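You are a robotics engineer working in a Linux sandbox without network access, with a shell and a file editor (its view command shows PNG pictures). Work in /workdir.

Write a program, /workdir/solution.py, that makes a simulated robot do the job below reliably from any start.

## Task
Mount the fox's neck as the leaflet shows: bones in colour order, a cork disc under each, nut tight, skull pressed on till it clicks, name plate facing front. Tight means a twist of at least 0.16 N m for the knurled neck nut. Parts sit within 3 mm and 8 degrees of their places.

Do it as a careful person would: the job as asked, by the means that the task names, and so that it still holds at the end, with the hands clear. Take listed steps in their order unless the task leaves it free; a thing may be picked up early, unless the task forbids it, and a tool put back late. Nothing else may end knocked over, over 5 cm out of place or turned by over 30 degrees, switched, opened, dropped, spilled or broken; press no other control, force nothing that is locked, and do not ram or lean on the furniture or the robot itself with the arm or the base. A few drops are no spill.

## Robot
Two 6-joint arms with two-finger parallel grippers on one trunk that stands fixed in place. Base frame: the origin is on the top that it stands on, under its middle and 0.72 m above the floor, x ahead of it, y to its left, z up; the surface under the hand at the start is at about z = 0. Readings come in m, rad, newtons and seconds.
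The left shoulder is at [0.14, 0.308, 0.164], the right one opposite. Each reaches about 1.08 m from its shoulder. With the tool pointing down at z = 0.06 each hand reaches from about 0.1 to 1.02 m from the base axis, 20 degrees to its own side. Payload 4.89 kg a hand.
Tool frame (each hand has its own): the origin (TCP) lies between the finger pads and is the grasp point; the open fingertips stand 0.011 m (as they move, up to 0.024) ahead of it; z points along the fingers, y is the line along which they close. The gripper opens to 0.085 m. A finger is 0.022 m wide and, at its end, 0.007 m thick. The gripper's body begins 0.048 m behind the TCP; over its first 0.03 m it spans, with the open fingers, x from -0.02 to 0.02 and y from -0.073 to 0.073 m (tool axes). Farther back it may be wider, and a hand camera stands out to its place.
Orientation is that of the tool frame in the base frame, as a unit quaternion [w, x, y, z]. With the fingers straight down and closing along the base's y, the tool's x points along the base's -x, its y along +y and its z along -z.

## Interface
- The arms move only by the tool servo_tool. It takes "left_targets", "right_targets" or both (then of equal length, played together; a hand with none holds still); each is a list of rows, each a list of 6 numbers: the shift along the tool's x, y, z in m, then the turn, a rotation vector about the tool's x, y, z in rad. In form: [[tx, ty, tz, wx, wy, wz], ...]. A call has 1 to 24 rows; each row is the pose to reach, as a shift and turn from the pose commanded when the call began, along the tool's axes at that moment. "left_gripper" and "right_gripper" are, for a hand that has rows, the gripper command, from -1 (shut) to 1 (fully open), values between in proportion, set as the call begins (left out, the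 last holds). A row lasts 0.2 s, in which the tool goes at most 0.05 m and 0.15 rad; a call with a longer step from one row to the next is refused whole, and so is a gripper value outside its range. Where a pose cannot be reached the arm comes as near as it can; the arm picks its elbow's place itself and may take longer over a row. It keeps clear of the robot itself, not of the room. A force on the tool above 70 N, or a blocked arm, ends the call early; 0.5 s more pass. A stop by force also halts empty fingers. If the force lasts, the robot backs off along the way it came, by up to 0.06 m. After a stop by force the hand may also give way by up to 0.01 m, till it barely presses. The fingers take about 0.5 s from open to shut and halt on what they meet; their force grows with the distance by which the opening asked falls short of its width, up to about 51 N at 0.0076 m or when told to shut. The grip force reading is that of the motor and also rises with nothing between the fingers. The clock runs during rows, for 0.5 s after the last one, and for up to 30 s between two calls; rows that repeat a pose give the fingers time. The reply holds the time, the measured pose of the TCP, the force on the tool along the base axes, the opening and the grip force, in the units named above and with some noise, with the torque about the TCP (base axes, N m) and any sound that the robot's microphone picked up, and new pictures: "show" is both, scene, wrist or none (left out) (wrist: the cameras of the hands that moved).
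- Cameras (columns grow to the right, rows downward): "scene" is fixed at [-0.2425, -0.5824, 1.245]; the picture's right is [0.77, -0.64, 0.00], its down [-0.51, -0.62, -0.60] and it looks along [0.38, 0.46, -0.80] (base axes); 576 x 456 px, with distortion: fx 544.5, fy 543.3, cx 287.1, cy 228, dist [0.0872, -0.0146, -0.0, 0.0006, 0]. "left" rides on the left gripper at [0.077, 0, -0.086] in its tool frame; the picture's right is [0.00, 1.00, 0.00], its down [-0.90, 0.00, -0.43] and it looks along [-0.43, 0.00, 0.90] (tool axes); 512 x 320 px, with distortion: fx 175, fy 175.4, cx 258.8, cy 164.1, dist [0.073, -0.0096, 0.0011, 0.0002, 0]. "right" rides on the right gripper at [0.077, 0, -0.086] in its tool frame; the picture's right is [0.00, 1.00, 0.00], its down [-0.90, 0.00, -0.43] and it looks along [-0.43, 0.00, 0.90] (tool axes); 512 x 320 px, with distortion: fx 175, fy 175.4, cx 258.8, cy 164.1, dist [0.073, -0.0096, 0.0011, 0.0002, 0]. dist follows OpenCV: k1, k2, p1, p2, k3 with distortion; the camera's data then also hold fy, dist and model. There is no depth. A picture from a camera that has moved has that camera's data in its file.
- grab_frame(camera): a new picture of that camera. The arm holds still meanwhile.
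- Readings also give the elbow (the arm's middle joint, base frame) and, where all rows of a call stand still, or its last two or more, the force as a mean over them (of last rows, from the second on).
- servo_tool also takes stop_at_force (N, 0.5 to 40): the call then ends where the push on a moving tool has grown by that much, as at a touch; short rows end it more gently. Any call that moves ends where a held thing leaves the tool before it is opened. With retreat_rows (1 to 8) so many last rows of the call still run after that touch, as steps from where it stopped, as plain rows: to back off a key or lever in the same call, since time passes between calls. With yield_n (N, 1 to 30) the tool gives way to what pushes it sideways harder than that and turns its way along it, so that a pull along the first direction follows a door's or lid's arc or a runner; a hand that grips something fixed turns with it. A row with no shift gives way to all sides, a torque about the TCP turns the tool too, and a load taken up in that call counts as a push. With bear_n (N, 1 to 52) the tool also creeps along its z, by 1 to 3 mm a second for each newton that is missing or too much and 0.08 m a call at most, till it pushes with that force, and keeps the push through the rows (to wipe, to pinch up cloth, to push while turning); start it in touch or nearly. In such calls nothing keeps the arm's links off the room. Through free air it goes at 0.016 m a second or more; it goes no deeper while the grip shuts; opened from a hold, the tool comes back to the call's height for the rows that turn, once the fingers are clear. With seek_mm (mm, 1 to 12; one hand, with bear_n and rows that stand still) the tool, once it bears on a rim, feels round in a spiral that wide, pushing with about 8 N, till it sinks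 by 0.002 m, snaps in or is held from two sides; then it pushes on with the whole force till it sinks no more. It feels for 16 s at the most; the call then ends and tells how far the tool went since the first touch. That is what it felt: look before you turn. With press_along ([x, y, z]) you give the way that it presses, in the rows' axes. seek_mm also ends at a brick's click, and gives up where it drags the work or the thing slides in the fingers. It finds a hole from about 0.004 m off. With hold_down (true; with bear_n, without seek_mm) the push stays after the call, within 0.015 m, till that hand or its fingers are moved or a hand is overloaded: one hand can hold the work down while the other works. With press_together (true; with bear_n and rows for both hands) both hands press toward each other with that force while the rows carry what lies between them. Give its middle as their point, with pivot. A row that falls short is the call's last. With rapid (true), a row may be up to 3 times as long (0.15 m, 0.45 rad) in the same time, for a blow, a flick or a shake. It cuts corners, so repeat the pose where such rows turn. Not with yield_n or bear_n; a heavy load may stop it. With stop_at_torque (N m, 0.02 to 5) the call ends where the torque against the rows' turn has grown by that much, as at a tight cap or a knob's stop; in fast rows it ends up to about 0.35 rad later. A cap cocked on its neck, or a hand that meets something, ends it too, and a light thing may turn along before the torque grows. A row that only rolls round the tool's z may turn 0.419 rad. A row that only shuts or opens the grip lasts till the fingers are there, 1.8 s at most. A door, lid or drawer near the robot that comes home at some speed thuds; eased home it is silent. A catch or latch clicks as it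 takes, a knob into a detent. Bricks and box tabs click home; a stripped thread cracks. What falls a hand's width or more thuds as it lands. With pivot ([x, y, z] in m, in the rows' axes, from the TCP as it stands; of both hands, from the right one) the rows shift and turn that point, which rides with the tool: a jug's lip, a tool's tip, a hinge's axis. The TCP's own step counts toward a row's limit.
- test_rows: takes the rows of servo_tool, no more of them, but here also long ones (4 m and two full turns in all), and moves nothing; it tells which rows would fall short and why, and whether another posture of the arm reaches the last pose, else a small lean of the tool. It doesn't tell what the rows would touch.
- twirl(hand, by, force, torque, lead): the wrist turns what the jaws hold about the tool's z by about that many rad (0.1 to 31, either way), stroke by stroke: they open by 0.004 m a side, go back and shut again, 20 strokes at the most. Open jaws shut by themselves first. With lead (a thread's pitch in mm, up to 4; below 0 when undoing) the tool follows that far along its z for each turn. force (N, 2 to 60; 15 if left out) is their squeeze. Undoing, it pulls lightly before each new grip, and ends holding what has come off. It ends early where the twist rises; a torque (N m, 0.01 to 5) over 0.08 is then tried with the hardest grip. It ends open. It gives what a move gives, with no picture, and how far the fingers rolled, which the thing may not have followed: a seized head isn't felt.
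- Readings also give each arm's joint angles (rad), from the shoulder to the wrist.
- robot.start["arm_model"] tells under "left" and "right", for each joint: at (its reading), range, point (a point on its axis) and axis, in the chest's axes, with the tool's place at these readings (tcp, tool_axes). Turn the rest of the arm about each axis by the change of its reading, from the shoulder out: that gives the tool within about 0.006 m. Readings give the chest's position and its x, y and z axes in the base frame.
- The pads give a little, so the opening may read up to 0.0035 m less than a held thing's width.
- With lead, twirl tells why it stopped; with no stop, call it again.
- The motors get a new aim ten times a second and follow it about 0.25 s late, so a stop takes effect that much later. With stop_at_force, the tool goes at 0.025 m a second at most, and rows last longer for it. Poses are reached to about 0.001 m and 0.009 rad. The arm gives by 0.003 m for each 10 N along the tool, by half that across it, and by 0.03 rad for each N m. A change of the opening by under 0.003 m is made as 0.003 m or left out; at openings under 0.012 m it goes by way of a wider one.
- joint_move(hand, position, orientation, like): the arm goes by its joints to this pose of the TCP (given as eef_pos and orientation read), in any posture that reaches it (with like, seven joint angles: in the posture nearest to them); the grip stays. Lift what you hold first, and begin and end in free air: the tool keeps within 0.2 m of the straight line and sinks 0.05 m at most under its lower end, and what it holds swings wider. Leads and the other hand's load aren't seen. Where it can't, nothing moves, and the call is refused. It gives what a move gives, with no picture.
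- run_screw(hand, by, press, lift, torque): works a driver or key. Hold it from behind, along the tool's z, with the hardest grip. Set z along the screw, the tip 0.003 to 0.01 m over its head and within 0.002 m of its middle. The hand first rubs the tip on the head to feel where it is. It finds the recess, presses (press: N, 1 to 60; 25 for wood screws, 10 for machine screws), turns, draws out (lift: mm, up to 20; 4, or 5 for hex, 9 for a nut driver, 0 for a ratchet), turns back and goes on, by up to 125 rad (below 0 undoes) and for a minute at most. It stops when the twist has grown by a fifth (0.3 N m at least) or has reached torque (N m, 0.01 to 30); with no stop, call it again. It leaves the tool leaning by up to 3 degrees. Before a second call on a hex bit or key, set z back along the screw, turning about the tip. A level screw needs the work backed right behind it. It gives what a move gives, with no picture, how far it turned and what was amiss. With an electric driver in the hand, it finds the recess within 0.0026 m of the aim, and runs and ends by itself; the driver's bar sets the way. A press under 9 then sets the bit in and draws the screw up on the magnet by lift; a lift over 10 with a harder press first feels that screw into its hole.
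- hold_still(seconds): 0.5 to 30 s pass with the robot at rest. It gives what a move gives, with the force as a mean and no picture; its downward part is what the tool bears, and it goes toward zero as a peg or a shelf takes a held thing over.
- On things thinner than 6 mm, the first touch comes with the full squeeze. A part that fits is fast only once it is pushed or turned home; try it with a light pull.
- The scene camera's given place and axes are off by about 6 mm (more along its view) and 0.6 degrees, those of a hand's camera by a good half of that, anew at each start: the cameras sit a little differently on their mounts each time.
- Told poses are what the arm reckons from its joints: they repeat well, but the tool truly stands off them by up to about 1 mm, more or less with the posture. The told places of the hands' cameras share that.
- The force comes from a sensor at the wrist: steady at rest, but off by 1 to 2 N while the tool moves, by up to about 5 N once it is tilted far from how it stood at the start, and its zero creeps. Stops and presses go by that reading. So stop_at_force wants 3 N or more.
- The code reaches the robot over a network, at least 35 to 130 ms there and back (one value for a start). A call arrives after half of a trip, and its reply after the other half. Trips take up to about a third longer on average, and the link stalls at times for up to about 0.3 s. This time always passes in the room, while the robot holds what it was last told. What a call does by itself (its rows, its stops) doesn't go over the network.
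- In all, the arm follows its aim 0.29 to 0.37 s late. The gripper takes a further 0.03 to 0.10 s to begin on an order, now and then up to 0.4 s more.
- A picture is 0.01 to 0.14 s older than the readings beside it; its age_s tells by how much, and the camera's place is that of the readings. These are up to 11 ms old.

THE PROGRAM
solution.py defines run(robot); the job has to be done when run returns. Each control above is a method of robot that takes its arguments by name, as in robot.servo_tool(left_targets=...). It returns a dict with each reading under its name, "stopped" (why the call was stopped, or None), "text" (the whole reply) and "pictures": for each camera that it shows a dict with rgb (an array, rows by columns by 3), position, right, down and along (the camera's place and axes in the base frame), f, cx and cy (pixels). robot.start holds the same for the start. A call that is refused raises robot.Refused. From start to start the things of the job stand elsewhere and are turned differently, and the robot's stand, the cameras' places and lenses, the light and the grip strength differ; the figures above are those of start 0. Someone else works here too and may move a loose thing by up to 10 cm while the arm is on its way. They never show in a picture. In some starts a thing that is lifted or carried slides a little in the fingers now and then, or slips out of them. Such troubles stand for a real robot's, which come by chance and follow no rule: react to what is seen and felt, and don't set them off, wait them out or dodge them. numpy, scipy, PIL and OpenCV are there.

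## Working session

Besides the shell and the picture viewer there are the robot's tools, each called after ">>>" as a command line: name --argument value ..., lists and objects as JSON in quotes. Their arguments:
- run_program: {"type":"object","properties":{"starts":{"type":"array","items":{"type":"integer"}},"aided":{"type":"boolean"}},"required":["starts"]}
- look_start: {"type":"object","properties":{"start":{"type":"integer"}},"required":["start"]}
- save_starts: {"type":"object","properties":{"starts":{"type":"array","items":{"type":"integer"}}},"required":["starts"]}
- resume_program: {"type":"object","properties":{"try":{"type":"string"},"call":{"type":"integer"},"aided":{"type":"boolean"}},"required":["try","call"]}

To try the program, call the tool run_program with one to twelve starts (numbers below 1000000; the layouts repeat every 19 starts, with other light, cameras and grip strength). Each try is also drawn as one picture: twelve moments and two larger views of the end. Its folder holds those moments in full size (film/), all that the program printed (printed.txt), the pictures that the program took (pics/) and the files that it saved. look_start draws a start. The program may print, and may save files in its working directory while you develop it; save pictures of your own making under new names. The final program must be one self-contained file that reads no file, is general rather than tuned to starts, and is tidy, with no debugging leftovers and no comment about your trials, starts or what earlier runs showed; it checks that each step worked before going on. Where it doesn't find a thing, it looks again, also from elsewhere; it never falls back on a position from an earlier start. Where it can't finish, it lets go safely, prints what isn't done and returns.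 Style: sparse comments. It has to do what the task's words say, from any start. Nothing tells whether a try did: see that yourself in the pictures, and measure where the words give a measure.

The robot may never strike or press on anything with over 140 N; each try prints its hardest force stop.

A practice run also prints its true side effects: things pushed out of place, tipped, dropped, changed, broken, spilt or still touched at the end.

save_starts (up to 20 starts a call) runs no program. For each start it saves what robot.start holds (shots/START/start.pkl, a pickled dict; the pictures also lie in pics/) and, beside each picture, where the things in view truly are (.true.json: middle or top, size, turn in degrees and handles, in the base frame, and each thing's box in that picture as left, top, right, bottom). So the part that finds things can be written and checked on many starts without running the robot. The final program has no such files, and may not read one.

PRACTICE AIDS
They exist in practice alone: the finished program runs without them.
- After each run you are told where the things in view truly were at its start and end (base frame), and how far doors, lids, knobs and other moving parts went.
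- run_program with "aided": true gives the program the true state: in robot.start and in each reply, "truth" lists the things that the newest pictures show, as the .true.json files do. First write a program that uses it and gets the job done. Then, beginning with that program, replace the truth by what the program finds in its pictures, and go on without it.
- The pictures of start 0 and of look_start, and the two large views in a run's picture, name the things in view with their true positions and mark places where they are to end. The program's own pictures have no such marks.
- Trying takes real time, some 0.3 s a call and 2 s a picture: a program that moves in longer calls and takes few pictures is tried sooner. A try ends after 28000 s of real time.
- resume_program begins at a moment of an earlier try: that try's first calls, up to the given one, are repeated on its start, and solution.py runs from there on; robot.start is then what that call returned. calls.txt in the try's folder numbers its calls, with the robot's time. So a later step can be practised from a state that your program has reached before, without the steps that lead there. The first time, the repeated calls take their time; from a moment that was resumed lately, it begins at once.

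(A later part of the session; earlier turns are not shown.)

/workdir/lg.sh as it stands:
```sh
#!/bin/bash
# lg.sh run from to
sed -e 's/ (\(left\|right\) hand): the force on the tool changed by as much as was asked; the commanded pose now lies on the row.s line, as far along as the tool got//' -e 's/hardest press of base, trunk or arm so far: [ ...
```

>>> run_program --starts '[0,1,2,3,4,5,6,7,8,9,10,11]' --aided true

```text
start 0: the program ran to its end; ended at 128 s after 53 calls; force stops 0; side effects: none; picture: runs/017_start0/film.png
truly, at the start (base frame, m): slate plinth middle [0.29, 0.11, 0.126], turned -90.0 degrees; wooden collar middle [0.363, 0.394, 0.018], turned -58.0 degrees; cork disc middle [0.22, 0.275, 0.02], turned -90.0 degrees; purple neck bone middle [0.367, -0.401, 0.018], turned -90.0 degrees; cork disc middle [0.22, 0.335, 0.02], turned -90.0 degrees; blue neck bone middle [0.291, -0.308, 0.018], turned -90.0 degrees; teal neck bone middle [0.443, -0.305, 0.018], turned -90.0 degrees; cork disc middle [0.28, 0.275, 0.02], turned -90.0 degrees; green neck bone middle [0.215, -0.303, 0.018], turned -90.0 degrees; cork disc middle [0.28, 0.335, 0.02], turned -90.0 degrees; yellow neck bone middle [0.367, -0.302, 0.018], turned -90.0 degrees; cork disc middle [0.28, 0.395, 0.02], turned -90.0 degrees; orange neck bone middle [0.215, -0.389, 0.018], turned -90.0 degrees; cork disc middle [0.34, 0.275, 0.02], turned -90.0 degrees; red neck bone middle [0.215, -0.206, 0.018], turned -90.0 degrees; cork disc middle [0.34, 0.335, 0.02], turned -90.0 degrees
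truly, at the end (base frame, m): slate plinth middle [0.29, 0.11, 0.126], turned -90.0 degrees; wooden collar middle [0.363, 0.394, 0.018], turned -60.0 degrees; cork disc middle [0.22, 0.275, 0.02], turned -90.0 degrees; purple neck bone middle [0.367, -0.401, 0.018], turned -90.0 degrees; cork disc middle [0.22, 0.335, 0.02], turned -90.0 degrees; blue neck bone middle [0.291, -0.308, 0.018], turned -90.0 degrees; cork disc middle [0.22, 0.395, 0.02], turned -90.0 degrees; teal neck bone middle [0.443, -0.305, 0.018], turned -90.0 degrees; cork disc middle [0.28, 0.275, 0.02], turned -90.0 degrees; green neck bone middle [0.215, -0.303, 0.018], turned -90.0 degrees; cork disc middle [0.28, 0.335, 0.02], turned -90.0 degrees; yellow neck bone middle [0.367, -0.302, 0.018], turned -90.0 degrees; cork disc middle [0.28, 0.395, 0.02], turned -90.0 degrees; orange neck bone middle [0.215, -0.389, 0.018], turned -90.0 degrees; cork disc middle [0.34, 0.275, 0.02], turned -90.0 degrees; red neck bone middle [0.215, -0.206, 0.018], turned -90.0 degrees
drop: it slipped out of the fingers
collar: the left arm did not get where it should
collar: the left arm did not get where it should
collar: the left arm did not get where it should
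collar: the left arm did not get where it should

start 1: the program ran to its end; ended at 463 s after 199 calls; force stops 0; side effects: none; picture: runs/017_start1/film.png
truly, at the start (base frame, m): slate plinth middle [0.29, 0.11, 0.126], turned -90.0 degrees; wooden collar middle [0.454, 0.299, 0.018], turned -108.0 degrees; cork disc middle [0.22, 0.275, 0.02], turned -90.0 degrees; purple neck bone middle [0.367, -0.401, 0.018], turned -90.0 degrees; cork disc middle [0.22, 0.335, 0.02], turned -90.0 degrees; blue neck bone middle [0.291, -0.308, 0.018], turned -90.0 degrees; teal neck bone middle [0.443, -0.305, 0.018], turned -90.0 degrees; cork disc middle [0.28, 0.275, 0.02], turned -90.0 degrees; green neck bone middle [0.215, -0.303, 0.018], turned -90.0 degrees; cork disc middle [0.28, 0.335, 0.02], turned -90.0 degrees; yellow neck bone middle [0.367, -0.302, 0.018], turned -90.0 degrees; orange neck bone middle [0.215, -0.389, 0.018], turned -90.0 degrees; cork disc middle [0.34, 0.275, 0.02], turned -90.0 degrees; cork disc middle [0.34, 0.335, 0.02], turned -90.0 degrees; pink neck bone middle [0.291, -0.386, 0.018], turned -90.0 degrees; fox name plate middle [0.192, 0.11, 0.029], turned -90.0 degrees
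truly, at the end (base frame, m): slate plinth middle [0.29, 0.11, 0.126], turned -90.0 degrees; wooden collar middle [0.454, 0.299, 0.018], turned -108.0 degrees; cork disc middle [0.22, 0.275, 0.02], turned -90.0 degrees; purple neck bone middle [0.367, -0.401, 0.018], turned -90.0 degrees; cork disc middle [0.22, 0.335, 0.02], turned -90.0 degrees; blue neck bone middle [0.291, -0.308, 0.018], turned -90.0 degrees; cork disc middle [0.22, 0.395, 0.02], turned -90.0 degrees; teal neck bone middle [0.443, -0.305, 0.018], turned -90.0 degrees; cork disc middle [0.28, 0.275, 0.02], turned -90.0 degrees; cork disc middle [0.28, 0.335, 0.02], turned -90.0 degrees; yellow neck bone middle [0.367, -0.302, 0.018], turned -90.0 degrees; cork disc middle [0.34, 0.275, 0.02], turned -90.0 degrees; red neck bone middle [0.215, -0.206, 0.018], turned -90.0 degrees; cork disc middle [0.34, 0.335, 0.02], turned -90.0 degrees; pink neck bone middle [0.291, -0.386, 0.018], turned -90.0 degrees; fox name plate middle [0.246, 0.11, 0.039], turned -90.0 degrees
drop: it slipped out of the fingers
drop: it slipped out of the fingers
drop: it slipped out of the fingers

start 2: the program ran to its end; ended at 182 s after 76 calls; force stops 0; side effects: none; picture: runs/017_start2/film.png
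truly, at the start (base frame, m): slate plinth middle [0.29, 0.11, 0.126], turned -90.0 degrees; wooden collar middle [0.433, 0.396, 0.018], turned -109.0 degrees; cork disc middle [0.22, 0.275, 0.02], turned -90.0 degrees; cork disc middle [0.22, 0.335, 0.02], turned -90.0 degrees; blue neck bone middle [0.291, -0.308, 0.018], turned -90.0 degrees; cork disc middle [0.22, 0.395, 0.02], turned -90.0 degrees; teal neck bone middle [0.443, -0.305, 0.018], turned -90.0 degrees; cork disc middle [0.28, 0.275, 0.02], turned -90.0 degrees; green neck bone middle [0.215, -0.303, 0.018], turned -90.0 degrees; cork disc middle [0.28, 0.335, 0.02], turned -90.0 degrees; yellow neck bone middle [0.367, -0.302, 0.018], turned -90.0 degrees; cork disc middle [0.28, 0.395, 0.02], turned -90.0 degrees; orange neck bone middle [0.215, -0.389, 0.018], turned -90.0 degrees; cork disc middle [0.34, 0.275, 0.02], turned -90.0 degrees; red neck bone middle [0.215, -0.206, 0.018], turned -90.0 degrees; cork disc middle [0.34, 0.335, 0.02], turned -90.0 degrees
truly, at the end (base frame, m): slate plinth middle [0.29, 0.11, 0.126], turned -90.0 degrees; wooden collar middle [0.3, 0.08, 0.042], turned -119.0 degrees; cork disc middle [0.22, 0.275, 0.02], turned -90.0 degrees; purple neck bone middle [0.358, -0.38, 0.018], turned -102.0 degrees; cork disc middle [0.22, 0.335, 0.02], turned -90.0 degrees; blue neck bone middle [0.291, -0.308, 0.018], turned -90.0 degrees; cork disc middle [0.22, 0.395, 0.02], turned -90.0 degrees; teal neck bone middle [0.443, -0.305, 0.018], turned -90.0 degrees; cork disc middle [0.28, 0.275, 0.02], turned -90.0 degrees; green neck bone middle [0.215, -0.303, 0.018], turned -90.0 degrees; cork disc middle [0.28, 0.335, 0.02], turned -90.0 degrees; yellow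 neck bone middle [0.367, -0.302, 0.018], turned -90.0 degrees; cork disc middle [0.28, 0.395, 0.02], turned -90.0 degrees; orange neck bone middle [0.215, -0.389, 0.018], turned -90.0 degrees; cork disc middle [0.34, 0.275, 0.02], turned -90.0 degrees; red neck bone middle [0.215, -0.206, 0.018], turned -90.0 degrees
drop: it slipped out of the fingers
cork disc: the left arm did not get where it should
cork disc: the left arm did not get where it should
cork disc: the left arm did not get where it should
cork disc: the left arm did not get where it should

start 3: the program ran to its end; ended at 270 s after 117 calls; force stops 0; side effects: none; picture: runs/017_start3/film.png
truly, at the start (base frame, m): slate plinth middle [0.29, 0.11, 0.126], turned -90.0 degrees; wooden collar middle [0.399, 0.375, 0.018], turned 3.0 degrees; cork disc middle [0.22, 0.275, 0.02], turned -90.0 degrees; purple neck bone middle [0.367, -0.401, 0.018], turned -90.0 degrees; cork disc middle [0.22, 0.335, 0.02], turned -90.0 degrees; blue neck bone middle [0.291, -0.308, 0.018], turned -90.0 degrees; cork disc middle [0.22, 0.395, 0.02], turned -90.0 degrees; teal neck bone middle [0.443, -0.305, 0.018], turned -90.0 degrees; cork disc middle [0.28, 0.275, 0.02], turned -90.0 degrees; green neck bone middle [0.215, -0.303, 0.018], turned -90.0 degrees; cork disc middle [0.28, 0.335, 0.02], turned -90.0 degrees; yellow neck bone middle [0.38, -0.296, 0.018], turned 76.0 degrees; cork disc middle [0.28, 0.395, 0.02], turned -90.0 degrees; orange neck bone middle [0.215, -0.389, 0.018], turned -90.0 degrees; cork disc middle [0.34, 0.275, 0.02], turned -90.0 degrees; cork disc middle [0.34, 0.335, 0.02], turned -90.0 degrees
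truly, at the end (base frame, m): slate plinth middle [0.29, 0.11, 0.126], turned -90.0 degrees; wooden collar middle [0.399, 0.375, 0.018], turned 3.0 degrees; cork disc middle [0.22, 0.275, 0.02], turned -90.0 degrees; purple neck bone middle [0.367, -0.401, 0.018], turned -90.0 degrees; cork disc middle [0.22, 0.335, 0.02], turned -90.0 degrees; blue neck bone middle [0.291, -0.308, 0.018], turned -90.0 degrees; cork disc middle [0.22, 0.395, 0.02], turned -90.0 degrees; teal neck bone middle [0.443, -0.305, 0.018], turned -90.0 degrees; cork disc middle [0.28, 0.275, 0.02], turned -90.0 degrees; green neck bone middle [0.215, -0.303, 0.018], turned -90.0 degrees; cork disc middle [0.28, 0.335, 0.02], turned -90.0 degrees; yellow neck bone middle [0.38, -0.296, 0.018], turned 76.0 degrees; cork disc middle [0.28, 0.395, 0.02], turned -90.0 degrees; orange neck bone middle [0.215, -0.389, 0.018], turned -90.0 degrees; cork disc middle [0.34, 0.275, 0.02], turned -90.0 degrees; red neck bone middle [0.215, -0.206, 0.018], turned -90.0 degrees
drop: it slipped out of the fingers
drop: it slipped out of the fingers
drop: it slipped out of the fingers
drop: it slipped out of the fingers

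start 4: the program ran to its end; ended at 1551 s after 474 calls; force stops 1, the hardest at 80 N; side effects: none; picture: runs/017_start4/film.png
truly, at the start (base frame, m): slate plinth middle [0.29, 0.11, 0.126], turned -90.0 degrees; wooden collar middle [0.366, 0.412, 0.018], turned -31.0 degrees; purple neck bone middle [0.395, -0.391, 0.018], turned 12.0 degrees; cork disc middle [0.22, 0.335, 0.02], turned -90.0 degrees; blue neck bone middle [0.291, -0.308, 0.018], turned -90.0 degrees; cork disc middle [0.22, 0.395, 0.02], turned -90.0 degrees; teal neck bone middle [0.443, -0.305, 0.018], turned -90.0 degrees; cork disc middle [0.28, 0.275, 0.02], turned -90.0 degrees; green neck bone middle [0.215, -0.303, 0.018], turned -90.0 degrees; cork disc middle [0.28, 0.335, 0.02], turned -90.0 degrees; yellow neck bone middle [0.365, -0.279, 0.018], turned 14.0 degrees; cork disc middle [0.28, 0.395, 0.02], turned -90.0 degrees; orange neck bone middle [0.215, -0.389, 0.018], turned -90.0 degrees; cork disc middle [0.34, 0.275, 0.02], turned -90.0 degrees; red neck bone middle [0.215, -0.206, 0.018], turned -90.0 degrees; cork disc middle [0.34, 0.335, 0.02], turned -90.0 degrees
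truly, at the end (base frame, m): slate plinth middle [0.286, 0.111, 0.126], turned -87.0 degrees; wooden collar middle [0.366, 0.412, 0.018], turned -31.0 degrees; purple neck bone middle [0.395, -0.391, 0.018], turned 12.0 degrees; cork disc middle [0.22, 0.335, 0.02], turned -90.0 degrees; blue neck bone middle [0.291, -0.308, 0.018], turned -90.0 degrees; cork disc middle [0.22, 0.395, 0.02], turned -90.0 degrees; teal neck bone middle [0.443, -0.305, 0.018], turned -90.0 degrees; cork disc middle [0.282, 0.275, 0.02], turned -78.0 degrees; green neck bone middle [0.215, -0.303, 0.018], turned -90.0 degrees; cork disc middle [0.28, 0.335, 0.02], turned -90.0 degrees; yellow neck bone middle [0.365, -0.279, 0.018], turned 14.0 degrees; cork disc middle [0.28, 0.395, 0.02], turned -90.0 degrees; orange neck bone middle [0.215, -0.389, 0.018], turned -90.0 degrees; cork disc middle [0.34, 0.275, 0.02], turned -90.0 degrees; red neck bone middle [0.215, -0.206, 0.018], turned -90.0 degrees; cork disc middle [0.34, 0.335, 0.02], turned -90.0 degrees
skull: the skull did not click
skull: the skull is not in its place
skull: the skull was not found
skull: the skull was not found
skull: the left arm did not get where it should
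skull: the left arm did not get where it should
skull: the skull was not found
drop: it slipped out of the fingers
drop: it slipped out of the fingers
drop: it slipped out of the fingers

start 5: the program ran to its end; ended at 472 s after 205 calls; force stops 0; side effects: none; picture: runs/017_start5/film.png
truly, at the start (base frame, m): slate plinth middle [0.29, 0.11, 0.126], turned -90.0 degrees; wooden collar middle [0.43, 0.299, 0.018], turned -73.0 degrees; cork disc middle [0.22, 0.275, 0.02], turned -90.0 degrees; purple neck bone middle [0.372, -0.417, 0.018], turned -76.0 degrees; cork disc middle [0.22, 0.335, 0.02], turned -90.0 degrees; blue neck bone middle [0.291, -0.308, 0.018], turned -90.0 degrees; cork disc middle [0.22, 0.395, 0.02], turned -90.0 degrees; teal neck bone middle [0.443, -0.305, 0.018], turned -90.0 degrees; cork disc middle [0.28, 0.275, 0.02], turned -90.0 degrees; green neck bone middle [0.215, -0.303, 0.018], turned -90.0 degrees; cork disc middle [0.28, 0.335, 0.02], turned -90.0 degrees; yellow neck bone middle [0.385, -0.305, 0.018], turned 86.0 degrees; cork disc middle [0.28, 0.395, 0.02], turned -90.0 degrees; orange neck bone middle [0.215, -0.389, 0.018], turned -90.0 degrees; cork disc middle [0.34, 0.275, 0.02], turned -90.0 degrees; red neck bone middle [0.215, -0.206, 0.018], turned -90.0 degrees
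truly, at the end (base frame, m): slate plinth middle [0.29, 0.11, 0.126], turned -90.0 degrees; wooden collar middle [0.43, 0.299, 0.018], turned -73.0 degrees; cork disc middle [0.22, 0.275, 0.02], turned -90.0 degrees; purple neck bone middle [0.443, -0.232, 0.018], turned -100.0 degrees; cork disc middle [0.22, 0.335, 0.02], turned -90.0 degrees; blue neck bone middle [0.291, -0.308, 0.018], turned -90.0 degrees; teal neck bone middle [0.378, -0.041, 0.018], turned -120.0 degrees; cork disc middle [0.28, 0.275, 0.02], turned -90.0 degrees; green neck bone middle [0.215, -0.303, 0.018], turned -90.0 degrees; cork disc middle [0.28, 0.335, 0.02], turned -90.0 degrees; yellow neck bone middle [0.385, -0.305, 0.018], turned 86.0 degrees; cork disc middle [0.28, 0.395, 0.02], turned -90.0 degrees; orange neck bone middle [0.215, -0.389, 0.018], turned -90.0 degrees; cork disc middle [0.34, 0.275, 0.02], turned -90.0 degrees; cork disc middle [0.34, 0.335, 0.02], turned -90.0 degrees; pink neck bone middle [0.322, -0.31, 0.018], turned 88.0 degrees
drop: it slipped out of the fingers
drop: it slipped out of the fingers
drop: it slipped out of the fingers
drop: it slipped out of the fingers
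drop: it slipped out of the fingers
pink bone: the right arm did not get where it should
pink bone: the right arm did not get where it should
pink bone: the right arm did not get where it should
pink bone: the right arm did not get where it should

start 6: the program ran to its end; ended at 1414 s after 418 calls; force stops 0; side effects: none; picture: runs/017_start6/film.png
truly, at the start (base frame, m): slate plinth middle [0.29, 0.11, 0.126], turned -90.0 degrees; wooden collar middle [0.415, 0.084, 0.018], turned 4.0 degrees; cork disc middle [0.22, 0.275, 0.02], turned -90.0 degrees; purple neck bone middle [0.367, -0.401, 0.018], turned -90.0 degrees; cork disc middle [0.22, 0.335, 0.02], turned -90.0 degrees; blue neck bone middle [0.31, -0.293, 0.018], turned -93.0 degrees; cork disc middle [0.22, 0.395, 0.02], turned -90.0 degrees; teal neck bone middle [0.443, -0.305, 0.018], turned -90.0 degrees; cork disc middle [0.28, 0.275, 0.02], turned -90.0 degrees; green neck bone middle [0.215, -0.303, 0.018], turned -90.0 degrees; cork disc middle [0.28, 0.335, 0.02], turned -90.0 degrees; yellow neck bone middle [0.367, -0.302, 0.018], turned -90.0 degrees; cork disc middle [0.28, 0.395, 0.02], turned -90.0 degrees; orange neck bone middle [0.215, -0.389, 0.018], turned -90.0 degrees; cork disc middle [0.34, 0.275, 0.02], turned -90.0 degrees; red neck bone middle [0.215, -0.206, 0.018], turned -90.0 degrees
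truly, at the end (base frame, m): slate plinth middle [0.29, 0.112, 0.126], turned -90.0 degrees; wooden collar middle [0.394, 0.037, 0.018], turned -4.0 degrees; cork disc middle [0.22, 0.275, 0.02], turned -90.0 degrees; purple neck bone middle [0.367, -0.4, 0.018], turned -90.0 degrees; cork disc middle [0.22, 0.335, 0.02], turned -90.0 degrees; blue neck bone middle [0.31, -0.293, 0.018], turned -93.0 degrees; cork disc middle [0.22, 0.395, 0.02], turned -90.0 degrees; teal neck bone middle [0.443, -0.305, 0.018], turned -90.0 degrees; cork disc middle [0.28, 0.275, 0.02], turned -90.0 degrees; green neck bone middle [0.215, -0.303, 0.018], turned -90.0 degrees; cork disc middle [0.28, 0.335, 0.02], turned -90.0 degrees; yellow neck bone middle [0.367, -0.302, 0.018], turned -90.0 degrees; cork disc middle [0.28, 0.395, 0.02], turned -90.0 degrees; orange neck bone middle [0.215, -0.389, 0.018], turned -90.0 degrees; cork disc middle [0.34, 0.275, 0.02], turned -90.0 degrees; red neck bone middle [0.215, -0.205, 0.018], turned -90.0 degrees
drop: it slipped out of the fingers
drop: it slipped out of the fingers
skull: the skull did not click
skull: the skull did not click
skull: the skull did not click
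skull: the skull is not in its place
skull: the skull was not found
skull: the skull was not found
skull: the skull was not found

start 7: the program ran to its end; ended at 1516 s after 619 calls; force stops 1, the hardest at 81 N; side effects: none; picture: runs/017_start7/film.png
truly, at the start (base frame, m): slate plinth middle [0.29, 0.11, 0.126], turned -90.0 degrees; wooden collar middle [0.393, 0.328, 0.018], turned 103.0 degrees; cork disc middle [0.22, 0.275, 0.02], turned -90.0 degrees; purple neck bone middle [0.367, -0.401, 0.018], turned -90.0 degrees; cork disc middle [0.22, 0.335, 0.02], turned -90.0 degrees; blue neck bone middle [0.291, -0.308, 0.018], turned -90.0 degrees; cork disc middle [0.22, 0.395, 0.02], turned -90.0 degrees; teal neck bone middle [0.443, -0.305, 0.018], turned -90.0 degrees; cork disc middle [0.28, 0.275, 0.02], turned -90.0 degrees; green neck bone middle [0.215, -0.303, 0.018], turned -90.0 degrees; cork disc middle [0.28, 0.335, 0.02], turned -90.0 degrees; yellow neck bone middle [0.367, -0.302, 0.018], turned -90.0 degrees; cork disc middle [0.28, 0.395, 0.02], turned -90.0 degrees; orange neck bone middle [0.215, -0.389, 0.018], turned -90.0 degrees; cork disc middle [0.34, 0.275, 0.02], turned -90.0 degrees; cork disc middle [0.34, 0.335, 0.02], turned -90.0 degrees
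truly, at the end (base frame, m): slate plinth middle [0.291, 0.11, 0.126], turned -91.0 degrees; wooden collar middle [0.301, 0.08, 0.042], turned 110.0 degrees; cork disc middle [0.3, 0.08, 0.199], turned -40.0 degrees; purple neck bone middle [0.3, 0.057, 0.063], turned -91.0 degrees; cork disc middle [0.3, 0.08, 0.178], turned -40.0 degrees; blue neck bone middle [0.301, 0.062, 0.084], turned -90.0 degrees; cork disc middle [0.301, 0.079, 0.157], turned -43.0 degrees; teal neck bone middle [0.3, 0.065, 0.105], turned -92.0 degrees; cork disc middle [0.301, 0.08, 0.136], turned -56.0 degrees; green neck bone middle [0.3, 0.067, 0.126], turned -91.0 degrees; cork disc middle [0.301, 0.08, 0.115], turned -40.0 degrees; yellow neck bone middle [0.3, 0.068, 0.146], turned -92.0 degrees; cork disc middle [0.3, 0.08, 0.095], turned -55.0 degrees; orange neck bone middle [0.301, 0.069, 0.167], turned -90.0 degrees; cork disc middle [0.301, 0.08, 0.074], turned -40.0 degrees; red neck bone middle [0.3, 0.064, 0.188], turned -91.0 degrees
nut: the nut is not tight
skull: the skull did not click
skull: the skull did not click
skull: the skull is not in its place
survey: the right arm did not get where it should
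skull: the skull lies where no hand gets at it
skull: the skull lies where no hand gets at it
skull: the skull lies where no hand gets at it
Not done: skull

start 8: the program ran to its end; ended at 1339 s after 327 calls; force stops 0; side effects: none; picture: runs/017_start8/film.png
truly, at the start (base frame, m): slate plinth middle [0.29, 0.11, 0.126], turned -90.0 degrees; wooden collar middle [0.425, 0.326, 0.018], turned 5.0 degrees; purple neck bone middle [0.367, -0.401, 0.018], turned -90.0 degrees; blue neck bone middle [0.291, -0.308, 0.018], turned -90.0 degrees; teal neck bone middle [0.443, -0.305, 0.018], turned -90.0 degrees; green neck bone middle [0.215, -0.303, 0.018], turned -90.0 degrees; yellow neck bone middle [0.376, -0.292, 0.018], turned 135.0 degrees; cork disc middle [0.28, 0.395, 0.02], turned -90.0 degrees; orange neck bone middle [0.215, -0.389, 0.018], turned -90.0 degrees; cork disc middle [0.34, 0.275, 0.02], turned -90.0 degrees; red neck bone middle [0.215, -0.206, 0.018], turned -90.0 degrees; cork disc middle [0.34, 0.335, 0.02], turned -90.0 degrees; pink neck bone middle [0.291, -0.386, 0.018], turned -90.0 degrees; knurled neck nut middle [0.44, 0.0, 0.016], turned -90.0 degrees; vixen skull middle [0.43, 0.187, 0.035], turned -90.0 degrees; fox neck leaflet middle [0.595, 0.25, 0.133], turned -90.0 degrees
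truly, at the end (base frame, m): slate plinth middle [0.29, 0.11, 0.126], turned -90.0 degrees; wooden collar middle [0.425, 0.326, 0.018], turned 5.0 degrees; purple neck bone middle [0.367, -0.401, 0.018], turned -90.0 degrees; blue neck bone middle [0.291, -0.308, 0.018], turned -90.0 degrees; teal neck bone middle [0.443, -0.305, 0.018], turned -90.0 degrees; green neck bone middle [0.215, -0.303, 0.018], turned -90.0 degrees; yellow neck bone middle [0.376, -0.292, 0.018], turned 135.0 degrees; cork disc middle [0.28, 0.395, 0.02], turned -90.0 degrees; orange neck bone middle [0.215, -0.389, 0.018], turned -90.0 degrees; red neck bone middle [0.215, -0.206, 0.018], turned -90.0 degrees; pink neck bone middle [0.291, -0.386, 0.018], turned -90.0 degrees; fox name plate middle [0.192, 0.11, 0.029], turned -90.0 degrees; knurled neck nut middle [0.44, 0.0, 0.016], turned -90.0 degrees; vixen skull middle [0.463, 0.163, 0.032], turned -119.0 degrees; blue duster middle [0.594, -0.447, 0.02], its own corners [[0.572, -0.443, 0.001], [0.545, -0.52, 0.005], [0.686, -0.473, 0.001], [0.594, -0.355, 0.005]], 26% lying open
drop: it slipped out of the fingers
skull: the skull was not found
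skull: the skull was not found
skull: the skull was not found
skull: the left arm did not get where it should

start 9: the program ran to its end; ended at 333 s after 139 calls; force stops 0; side effects: none; picture: runs/017_start9/film.png
truly, at the start (base frame, m): slate plinth middle [0.29, 0.11, 0.126], turned -90.0 degrees; wooden collar middle [0.395, 0.298, 0.018], turned -26.0 degrees; cork disc middle [0.22, 0.275, 0.02], turned -90.0 degrees; purple neck bone middle [0.367, -0.401, 0.018], turned -90.0 degrees; cork disc middle [0.22, 0.335, 0.02], turned -90.0 degrees; blue neck bone middle [0.291, -0.308, 0.018], turned -90.0 degrees; cork disc middle [0.22, 0.395, 0.02], turned -90.0 degrees; teal neck bone middle [0.443, -0.305, 0.018], turned -90.0 degrees; cork disc middle [0.28, 0.275, 0.02], turned -90.0 degrees; green neck bone middle [0.215, -0.303, 0.018], turned -90.0 degrees; cork disc middle [0.28, 0.335, 0.02], turned -90.0 degrees; yellow neck bone middle [0.367, -0.302, 0.018], turned -90.0 degrees; cork disc middle [0.28, 0.395, 0.02], turned -90.0 degrees; orange neck bone middle [0.215, -0.389, 0.018], turned -90.0 degrees; cork disc middle [0.34, 0.275, 0.02], turned -90.0 degrees; red neck bone middle [0.215, -0.206, 0.018], turned -90.0 degrees
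truly, at the end (base frame, m): slate plinth middle [0.29, 0.11, 0.126], turned -90.0 degrees; purple neck bone middle [0.367, -0.401, 0.018], turned -90.0 degrees; blue neck bone middle [0.291, -0.308, 0.018], turned -90.0 degrees; teal neck bone middle [0.443, -0.305, 0.018], turned -90.0 degrees; cork disc middle [0.28, 0.275, 0.02], turned -90.0 degrees; yellow neck bone middle [0.367, -0.302, 0.018], turned -90.0 degrees; cork disc middle [0.34, 0.275, 0.02], turned -90.0 degrees; red neck bone middle [0.215, -0.206, 0.018], turned -90.0 degrees; pink neck bone middle [0.291, -0.386, 0.018], turned -90.0 degrees; fox name plate middle [0.436, -0.079, 0.012], turned -30.0 degrees; knurled neck nut middle [0.454, -0.018, 0.016], turned 21.0 degrees; vixen skull middle [0.43, 0.187, 0.035], turned -90.0 degrees; fox neck board middle [0.33, 0.0, 0.013], turned -90.0 degrees; blue duster middle [0.594, -0.447, 0.02], its own corners [[0.572, -0.443, 0.001], [0.545, -0.52, 0.005], [0.686, -0.473, 0.001], [0.594, -0.355, 0.005]], 26% lying open; fox neck leaflet middle [0.607, 0.238, 0.133], turned -90.0 degrees
drop: it slipped out of the fingers
name plate: the fingers met something on the way to the name plate
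name plate: the left arm finds no free way
name plate: the left arm finds no free way
name plate: the left arm finds no free way
park: the left arm finds no free way

start 10: the program crashed; ended at 194 s after 84 calls; force stops 0; side effects: none; picture: runs/017_start10/film.png
truly, at the start (base frame, m): slate plinth middle [0.29, 0.11, 0.126], turned -90.0 degrees; wooden collar middle [0.372, 0.423, 0.018], turned 65.0 degrees; cork disc middle [0.22, 0.275, 0.02], turned -90.0 degrees; purple neck bone middle [0.367, -0.401, 0.018], turned -90.0 degrees; cork disc middle [0.22, 0.335, 0.02], turned -90.0 degrees; blue neck bone middle [0.291, -0.308, 0.018], turned -90.0 degrees; cork disc middle [0.22, 0.395, 0.02], turned -90.0 degrees; teal neck bone middle [0.443, -0.305, 0.018], turned -90.0 degrees; cork disc middle [0.28, 0.275, 0.02], turned -90.0 degrees; green neck bone middle [0.215, -0.303, 0.018], turned -90.0 degrees; cork disc middle [0.28, 0.335, 0.02], turned -90.0 degrees; yellow neck bone middle [0.367, -0.302, 0.018], turned -90.0 degrees; cork disc middle [0.28, 0.395, 0.02], turned -90.0 degrees; orange neck bone middle [0.215, -0.389, 0.018], turned -90.0 degrees; cork disc middle [0.34, 0.275, 0.02], turned -90.0 degrees; red neck bone middle [0.215, -0.206, 0.018], turned -90.0 degrees
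truly, at the end (base frame, m): slate plinth middle [0.29, 0.11, 0.126], turned -90.0 degrees; wooden collar middle [0.372, 0.423, 0.018], turned 65.0 degrees; cork disc middle [0.22, 0.275, 0.02], turned -90.0 degrees; purple neck bone middle [0.367, -0.401, 0.018], turned -90.0 degrees; cork disc middle [0.22, 0.335, 0.02], turned -90.0 degrees; blue neck bone middle [0.291, -0.308, 0.018], turned -90.0 degrees; cork disc middle [0.22, 0.395, 0.02], turned -90.0 degrees; teal neck bone middle [0.443, -0.305, 0.018], turned -90.0 degrees; cork disc middle [0.28, 0.275, 0.02], turned -90.0 degrees; green neck bone middle [0.215, -0.303, 0.018], turned -90.0 degrees; cork disc middle [0.28, 0.335, 0.02], turned -90.0 degrees; yellow neck bone middle [0.367, -0.302, 0.018], turned -90.0 degrees; cork disc middle [0.28, 0.395, 0.02], turned -90.0 degrees; orange neck bone middle [0.215, -0.389, 0.018], turned -90.0 degrees; cork disc middle [0.34, 0.275, 0.02], turned -90.0 degrees; red neck bone middle [0.215, -0.206, 0.018], turned -90.0 degrees
collar: the left arm did not get where it should
collar: the left arm did not get where it should
collar: the left arm did not get where it should
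collar: the left arm did not get where it should
collar: the left arm did not get where it should
collar: the left arm did not get where it should
collar: the left arm did not get where it should
Traceback (most recent call last):
  File "solution.py", line 1908, in run
    steps(J, 0, 14); J.attempt('survey', J.prepare); steps(J, 14, 20); side_looks(J); return [J.park(a) for a in J.arms]
                                                     ~~~~~^^^^^^^^^^^
  File "solution.py", line 1900, in steps
    if not J.persist(n): note('NOT DONE', n); return False
           ~~~~~~~~~^^^
  File "solution.py", line 1836, in persist
    trouble = self.attempt(name, self.mount, number)
  File "solution.py", line 1821, in attempt
    action(*arguments)
    ~~~~~~^^^^^^^^^^^^
  File "solution.py", line 1809, in mount
    self.confirm(views)
    ~~~~~~~~~~~~^^^^^^^
  File "solution.py", line 1775, in confirm
    last = self.scene.mounted[-1]
           ~~~~~~~~~~~~~~~~~~^^^^
IndexError: list index out of range

start 11: the program ran to its end; ended at 2584 s after 900 calls; force stops 0; side effects: none; picture: runs/017_start11/film.png
truly, at the start (base frame, m): slate plinth middle [0.29, 0.11, 0.126], turned -90.0 degrees; wooden collar middle [0.397, 0.334, 0.018], turned 73.0 degrees; cork disc middle [0.22, 0.275, 0.02], turned -90.0 degrees; purple neck bone middle [0.367, -0.401, 0.018], turned -90.0 degrees; cork disc middle [0.22, 0.335, 0.02], turned -90.0 degrees; blue neck bone middle [0.291, -0.308, 0.018], turned -90.0 degrees; cork disc middle [0.22, 0.395, 0.02], turned -90.0 degrees; teal neck bone middle [0.46, -0.314, 0.018], turned -70.0 degrees; cork disc middle [0.28, 0.275, 0.02], turned -90.0 degrees; cork disc middle [0.28, 0.335, 0.02],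 turned -90.0 degrees; yellow neck bone middle [0.357, -0.307, 0.018], turned 157.0 degrees; cork disc middle [0.28, 0.395, 0.02], turned -90.0 degrees; cork disc middle [0.34, 0.275, 0.02], turned -90.0 degrees; cork disc middle [0.34, 0.335, 0.02], turned -90.0 degrees; pink neck bone middle [0.291, -0.386, 0.018], turned -90.0 degrees; knurled neck nut middle [0.44, 0.0, 0.016], turned -90.0 degrees
truly, at the end (base frame, m): slate plinth middle [0.316, 0.089, 0.126], turned -107.0 degrees; wooden collar middle [0.317, 0.057, 0.042], turned 64.0 degrees; cork disc middle [0.317, 0.058, 0.199], turned -69.0 degrees; purple neck bone middle [0.31, 0.035, 0.063], turned -107.0 degrees; cork disc middle [0.316, 0.057, 0.178], turned -57.0 degrees; blue neck bone middle [0.311, 0.039, 0.084], turned -107.0 degrees; cork disc middle [0.316, 0.057, 0.157], turned -56.0 degrees; teal neck bone middle [0.312, 0.042, 0.105], turned -107.0 degrees; cork disc middle [0.317, 0.057, 0.136], turned -72.0 degrees; green neck bone middle [0.313, 0.044, 0.126], turned -107.0 degrees; cork disc middle [0.317, 0.057, 0.115], turned -72.0 degrees; yellow neck bone middle [0.313, 0.045, 0.146], turned -106.0 degrees; cork disc middle [0.317, 0.058, 0.095], turned -58.0 degrees; orange neck bone middle [0.314, 0.046, 0.167], turned -106.0 degrees; cork disc middle [0.317, 0.057, 0.074], turned -56.0 degrees; red neck bone middle [0.312, 0.042, 0.188], turned -106.0 degrees
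nut: it slipped out of the fingers
nut: the nut is not tight
nut: the nut is not tight
skull: the skull did not click
skull: the skull did not click
skull: the skull is not in its place
skull: the skull was not found
skull: the skull was not found
skull: the skull was not found
skull: the left arm did not get where it should
Not done: skull
```

```bash
cd /workdir && grep -n -B5 -m2 "TROUBLE the left arm did not" runs/017_start10/log.txt | cut -c1-330; echo; grep -n -B5 -m1 "TROUBLE the left arm did not" runs/017_start0/log.txt | cut -c1-330; echo;  grep -n -B5 -m1 "TROUBLE the left arm did not" runs/017_start2/log.txt | cut -c1-330; echo; grep -n -B5 -m1 "arm did not" runs/017_start5/log.txt | cut -c1-330; echo; grep -n -B5 -m1 "arm did not" runs/017_start7/log.txt | cut -c1-330;  echo; grep -n -B5 -m1 "arm did not" runs/017_start8/log.txt | cut -c1-330
```

```text
56-  75.3 l 17 T [378.7 444.4  80.2] e [ 0.9 -0.1 -0.4] F [ 0.5 -0.3  0.4] w 85.1
57-  78.6 l 13 T [381.8 450.2  84.7] e [ 0.6 -0.4 -0.4] F [0.6 0.  0.1] w 85.1
58-   view v012
59-  82.9 l 17 T [350.4 433.1  88.3] e [0.5 0.1 0.3] F [ 0.  -1.  -0.2] w 85.1
60-  84.1 l 5 T [347.2 431.1  86.1] e [1.5 0.9 1. ] F [ 0.3 -1.6  0.2] w 85.1
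61:TROUBLE the left arm did not get where it should 
--
63-  88.3 l 17 T [376.7 448.2  86.8] e [-0.1 -0.2 -0.4] F [ 0.4 -0.1 -0.1] w 85.1
64-  89.7 l 4 T [380.9 450.   84.6] e [-0.3 -0.6 -0.5] F [ 0.2 -0.2  0.2] w 85.1
65-   view v013
66-  94.0 l 17 T [349.8 433.2  88.2] e [-0.1  0.2  0.3] F [ 0.3 -1.   0. ] w 85.1
67-  95.2 l 5 T [346.4 431.5  86.3] e [0.7 1.3 1.2] F [ 0.3 -1.5  0. ] w 85.1
68:TROUBLE the left arm did not get where it should 

63-  83.3 l 17 T [372.4 409.2 108.7] e [0.4 0.5 0.2] F [0.4 0.1 0.8] w 85.3
64-  86.2 l 11 T [374.2 415.1  93.9] e [-0.2  0.3 -0.3] F [ 0.1 -0.1  0.8] w 85.3
65-   view v012
66-  90.4 l 17 T [343.3 397.3  96.5] e [ 0.2  0.3 -0.1] F [0.5 0.1 0.1] w 85.3
67-  91.6 l 5 T [340.1 395.   94.6] e [1.3 0.6 0.4] F [ 0.1 -0.1 -0.4] w 85.3
68:TROUBLE the left arm did not get where it should 

95- 136.6 l 16 T [349.8 348.2 105.4] e [ 0.3 -0.2  0. ] F [ 0.5 -1.4  1.8] w 85.1
96- 139.3 l 10 T [351.  354.9  87.1] e [-0.5  0.3 -0.3] F [-0.2 -1.1  1. ] w 85.1
97-   view v015
98- 143.8 l 17 T [321.2 336.2  87.9] e [ 0.4 -0.4 -0. ] F [-0.3 -0.5  0.2] w 85.1
99- 144.9 l 5 T [319.9 336.5  87.9] e [3.9 2.4 0.5] F [-0.2 -1.4  0.6] w 85.1
100:TROUBLE the left arm did not get where it should 

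250- 425.0 r 15 T [ 353.4 -302.2   94. ] e [ 0.5  0.  -0.1] F [0.5 0.4 0.8] w 84.8
251- 426.6 r 4 T [ 355.8 -301.5   94. ] e [ 0.1 -0.1  0.1] F [0.4 0.4 0.3] w 84.8
252-   view v038
253- 430.9 r 17 T [ 323.1 -320.8   96. ] e [ 0.5 -0.1 -0.5] F [ 0.4 -0.4 -0.5] w 84.8
254- 432.2 r 5 T [ 320.9 -321.2   94. ] e [0.8 0.6 0.1] F [ 0.3 -0.4  0.1] w 84.8
255:TROUBLE the right arm did not get where it should 

755-1325.0 l 8 T [436.8 249.7 285.6] e [-0.4 -0.3  0.2] F [ 0.7 -2.4  0.5] w 85.2
756-   view v091
757-board [330.   2.   9.] plinth [(0.72, array([289.2, 111. ]))]
758-1341.8 l 12 T [271.3 490.4 300.3] e [1.3 0.4 0.3] F [ 1.7 -5.6  0.7] w 85.2
759-1346.5 r 20 T [267.9 157.7 235.3] e [ 3.6  8.3 38.8] F [0.5 7.4 1. ] w 85.7 stops so far: 1, the hardest at 81 N stopped in row 20 (right hand): the force on the tool passed its limit at 81 N (the readings are from after the stop); the commanded pose is now the measured one
760:TROUBLE the right arm did not get where it should 

379-   view v104
380-identify skull [(0.27, 150), (0.24, 32), (0.32, 0), (0.16, 150), (0.32, 32), (0.25, 150), (0.14, 32), (0.3, 0), (0.21, 149), (0.19, 33), (0.25, 3), (0.2, 51), (0.23, 152), (0.24, 3)]
381-1316.9 l 18 T [286.6 172.6 243.3] e [-0.4  0.1 -0.5] F [-0.8 -1.8  0. ] w 85.1
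382-1320.7 l 15 T [175.1 274.5 233.1] e [ 0.3 -0.2 -0.5] F [-0.7 -1.7 -0.5] w 85.1
383-1323.1 l 10 T [150.8 317.2 154.9] e [ 0.8 -0.2 44.3] F [-0.8 -0.6 -0.3] w 85.1
384:TROUBLE the left arm did not get where it should 
```

```bash
cd /workdir && ./lg.sh 017_start4 0 99 200 | sed -n '1,75p'
```

```text
STEP 0 skull
PREPARE SKIPPED
  72.7 l 17 T [384.2 137.  134.1] e [ 0.2  0.1 -0.4] F [-0.7  0.2  1.6] w 85.2
  75.4 l 10 T [428.2 140.5 111.6] e [-0.4  0.4 -0.4] F [-0.1 -0.1  0.3] w 85.2
   view v011
  77.3 l 5 T [478.2 140.9 121.9] e [-0.2 -0.   0. ] F [-0.4  0.3  0.1] w 85.2
   view v012
  79.4 l 6 T [378.1 139.8 121.6] e [-0.3  0.2 -0.3] F [0.1 0.1 0.2] w 85.2
   view v013
  81.3 l 5 T [428.7 140.8 112. ] e [0.3 0.5 0.1] F [0.  0.1 0.7] w 85.2
measured closely 0.76
take skull [429.5 139.9  11.8] [-0.1 -0.4 90.1] yaw -1.57 tilt 0.00
  82.8 l 3 T [429.4 140.1  87.3] e [ 0.1 -0.7  0.5] F [-0.6  0.1  0.3] w 68.4
  84.9 l 7 T [429.6 141.   60.3] e [0.2 0.4 0.3] F [-0.4  0.   0.5] w 68.4 4
  86.8 l 6 T [429.5 140.8  51.7] e [ 0.1  0.2 -0.1] F [-0.2  0.4  0.5] w 68.4 4
  88.3 l 3 T [429.4 140.7  51.9] e [0.  0.1 0.1] F [-0.1  0.5  0.8] w 42.0
  90.6 l 8 P [429.3 139.9  71.8] e [-0.3  0.1  0.1] F [ 0.   0.1 -0.4] w 42.0
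  93.3 l 10 P [300.3  80.  277.2] e [0.8 0.1 0.3] F [-0.1  0.1 -0.5] w 42.0
   view v014
in hand skull [-0.   0.1  0.2] [-0.3 -0.2 -0. ] 0.49
  95.3 l 5 P [300.5  79.6 246.8] e [ 1.  -0.1 -0.2] F [-0.5 -0.4 -0.4] w 42.0
settle [-0.8  0.1  0.2  0.4 -3.3 -2.8]
  96.4 l 2 P [299.   79.7 246.4] e [-0.1 -0.3 -0.5] F [ 0.4 -0.3 -0.2] w 42.0
settle [ 0.7  0.1  0.6 -5.2  2.4  5.7]
  97.5 l 2 P [300.2  79.7 247.4] e [ 0.6 -0.1  0.5] F [ 0.  -0.2 -0.4] w 42.0
settle [-0.5  0.  -0.4  3.3 -3.3 -2.8]
  98.6 l 2 P [299.   79.3 247.2] e [-0.1 -0.5  0.3] F [-0.2 -0.1 -0.2] w 42.0
 101.5 l 18 P [299.8  79.7 234.1] e [ 0.7 -0.1 11.4] F [0.2 0.2 1.3] w 42.0 4 stopped in row 12
seated skull [ 0.1 -0.   3.1]
 103.0 l 3 T [299.8  80.6 273.8] e [ 0.7 -0.1 -0.1] F [ 0.1 -0.2  0.7] w 68.4
 104.5 l 4 T [299.5  80.7 333.3] e [ 0.4 -0.  -0.6] F [-0.3 -0.3 -0.1] w 68.4
   view v015
sight skull 1 [ 0.9  3.5 -0.8] [-2.6 -0.4 -1.6] 0.46
 106.7 l 4 T [299.6  69.5 333.8] e [-0.1 -0.3 -0.4] F [0.  0.1 0.5] w 0.0
 108.8 l 7 T [299.7  69.7 309.5] e [0.1 0.  0.4] F [ 0.1 -0.3  0.7] w 0.0 4
 111.5 l 15 T [299.8  69.3 298.6] e [ 0.2 -0.4  9.5] F [-0.1 -0.3  1.3] w 0.0 4 stopped in row 10
touch -0.6
 112.6 l 2 T [299.9  69.  298.2] e [ 0.3 -0.7  1.6] F [-0.2 -0.7  5. ] w 0.0
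 113.7 l 2 T [300.   68.3 297.7] e [ 0.4 -1.4  3.1] F [-0.6 -1.   7.2] w 0.0
 114.8 l 2 T [300.   68.4 297.5] e [ 0.4 -1.3  4.9] F [-1.3 -3.2 12.6] w 0.0
 115.9 l 2 T [300.1  67.9 296.9] e [ 0.5 -1.8  6.3] F [ 0.1 -2.6 15.9] w 0.0
 117.0 l 2 T [300.4  67.7 296.6] e [ 0.8 -2.   8. ] F [-1.7 -3.5 18.7] w 0.0
 118.2 l 2 T [300.4  67.7 296.5] e [ 0.8 -2.   9.9] F [-0.4 -4.5 23.8] w 0.0
 119.3 l 2 T [299.8  66.4 289.8] e [ 0.2 -3.3  5.2] F [ 0.3 -9.2  5.9] w 0.0
 120.4 l 2 T [299.9  67.  284.5] e [ 0.3 -2.7  1.9] F [ 0.6 -8.8  4.8] w 0.0
 122.1 l 5 T [299.5  69.7 342.8] e [-0.1  0.   0.2] F [-0.2 -0.2 -0.1] w 0.0
TROUBLE the skull did not click 
STEP 0 skull
 125.2 l 9 T [311.7 110.  336.4] e [ 0.1 -0.8  0.1] F [-0.7 -0.4  1.6] w 85.2
   view v016
 129.6 l 17 T [281.2  94.4 331.4] e [ 0.2 -0.3  0. ] F [-0.4  0.2  0.5] w 85.2
 131.3 l 5 T [276.1  90.4 336.5] e [0.1 0.  0.2] F [-0.1  0.5  0. ] w 85.2
   view v017
 135.6 l 17 T [305.9  72.5 335.2] e [-0.6  0.3 -0.5] F [ 0.   0.2 -0.4] w 85.2
 137.3 l 5 T [311.6  70.2 336. ] e [ 0.   0.2 -0.3] F [ 0.5 -0.2 -0.7] w 85.2
   view v018
sight skull 3 [3.4 4.  0.1] [-5.5 -1.8 -1.2] 0.24
TROUBLE the skull is not in its place 
STEP 0 skull
PREPARE SKIPPED
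 149.0 l 16 T [419.9 207.6 295.4] e [ 0.3 -0.3 -0.4] F [ 0.4 -0.7  0.8] w 85.2
 150.9 l 6 T [437.6 250.1 285.6] e [0.4 0.1 0.2] F [ 0.  -0.8  0.8] w 85.2
   view v019
 153.4 l 8 T [436.9  79.2 335.1] e [-0.3 -0.8 -0.3] F [ 0.3 -0.8  0.8] w 85.2
   view v020
 157.5 l 16 T [270.2 489.9 300.4] e [ 0.2 -0.1  0.4] F [ 1.4 -0.7  0.8] w 85.2
 161.3 r 15 T [ 438.  -249.9  286.3] e [0.8 0.1 0.9] F [-0.6  0.  -0.6] w 85.2
   view v021
 163.8 r 8 T [436.7 -79.9 335.6] e [-0.5  0.1  0.2] F [-0.1 -0.6 -0.4] w 85.2
   view v022
leads [(0.45, array([643.4, 619.7,  43.9])), (0.41, array([ 240.1, -470.7,   52.9])), (0.37, array([611.7, 140.2,  43.9])), (0.35, array([207.7, 380.8,   9. ])), (0.35, array([599.5, 145.7,   0. ]))]
 197.6 r 15 T [ 350.2 -360.3  300. ] e [ 0.2 -0.3  0. ] F [0.4 1.  1.4] w 85.2
 201.8 l 17 T [578.1 597.7 305.6] e [ 0.3 -0.3 -0.4] F [-0.6 -0.4  1.5] w 85.2
 204.5 l 10 T [666.1 636.8 141.8] e [-0.1 -0.2 -0.1] F [-0.8 -0.2  2. ] w 85.2
   view v023
```

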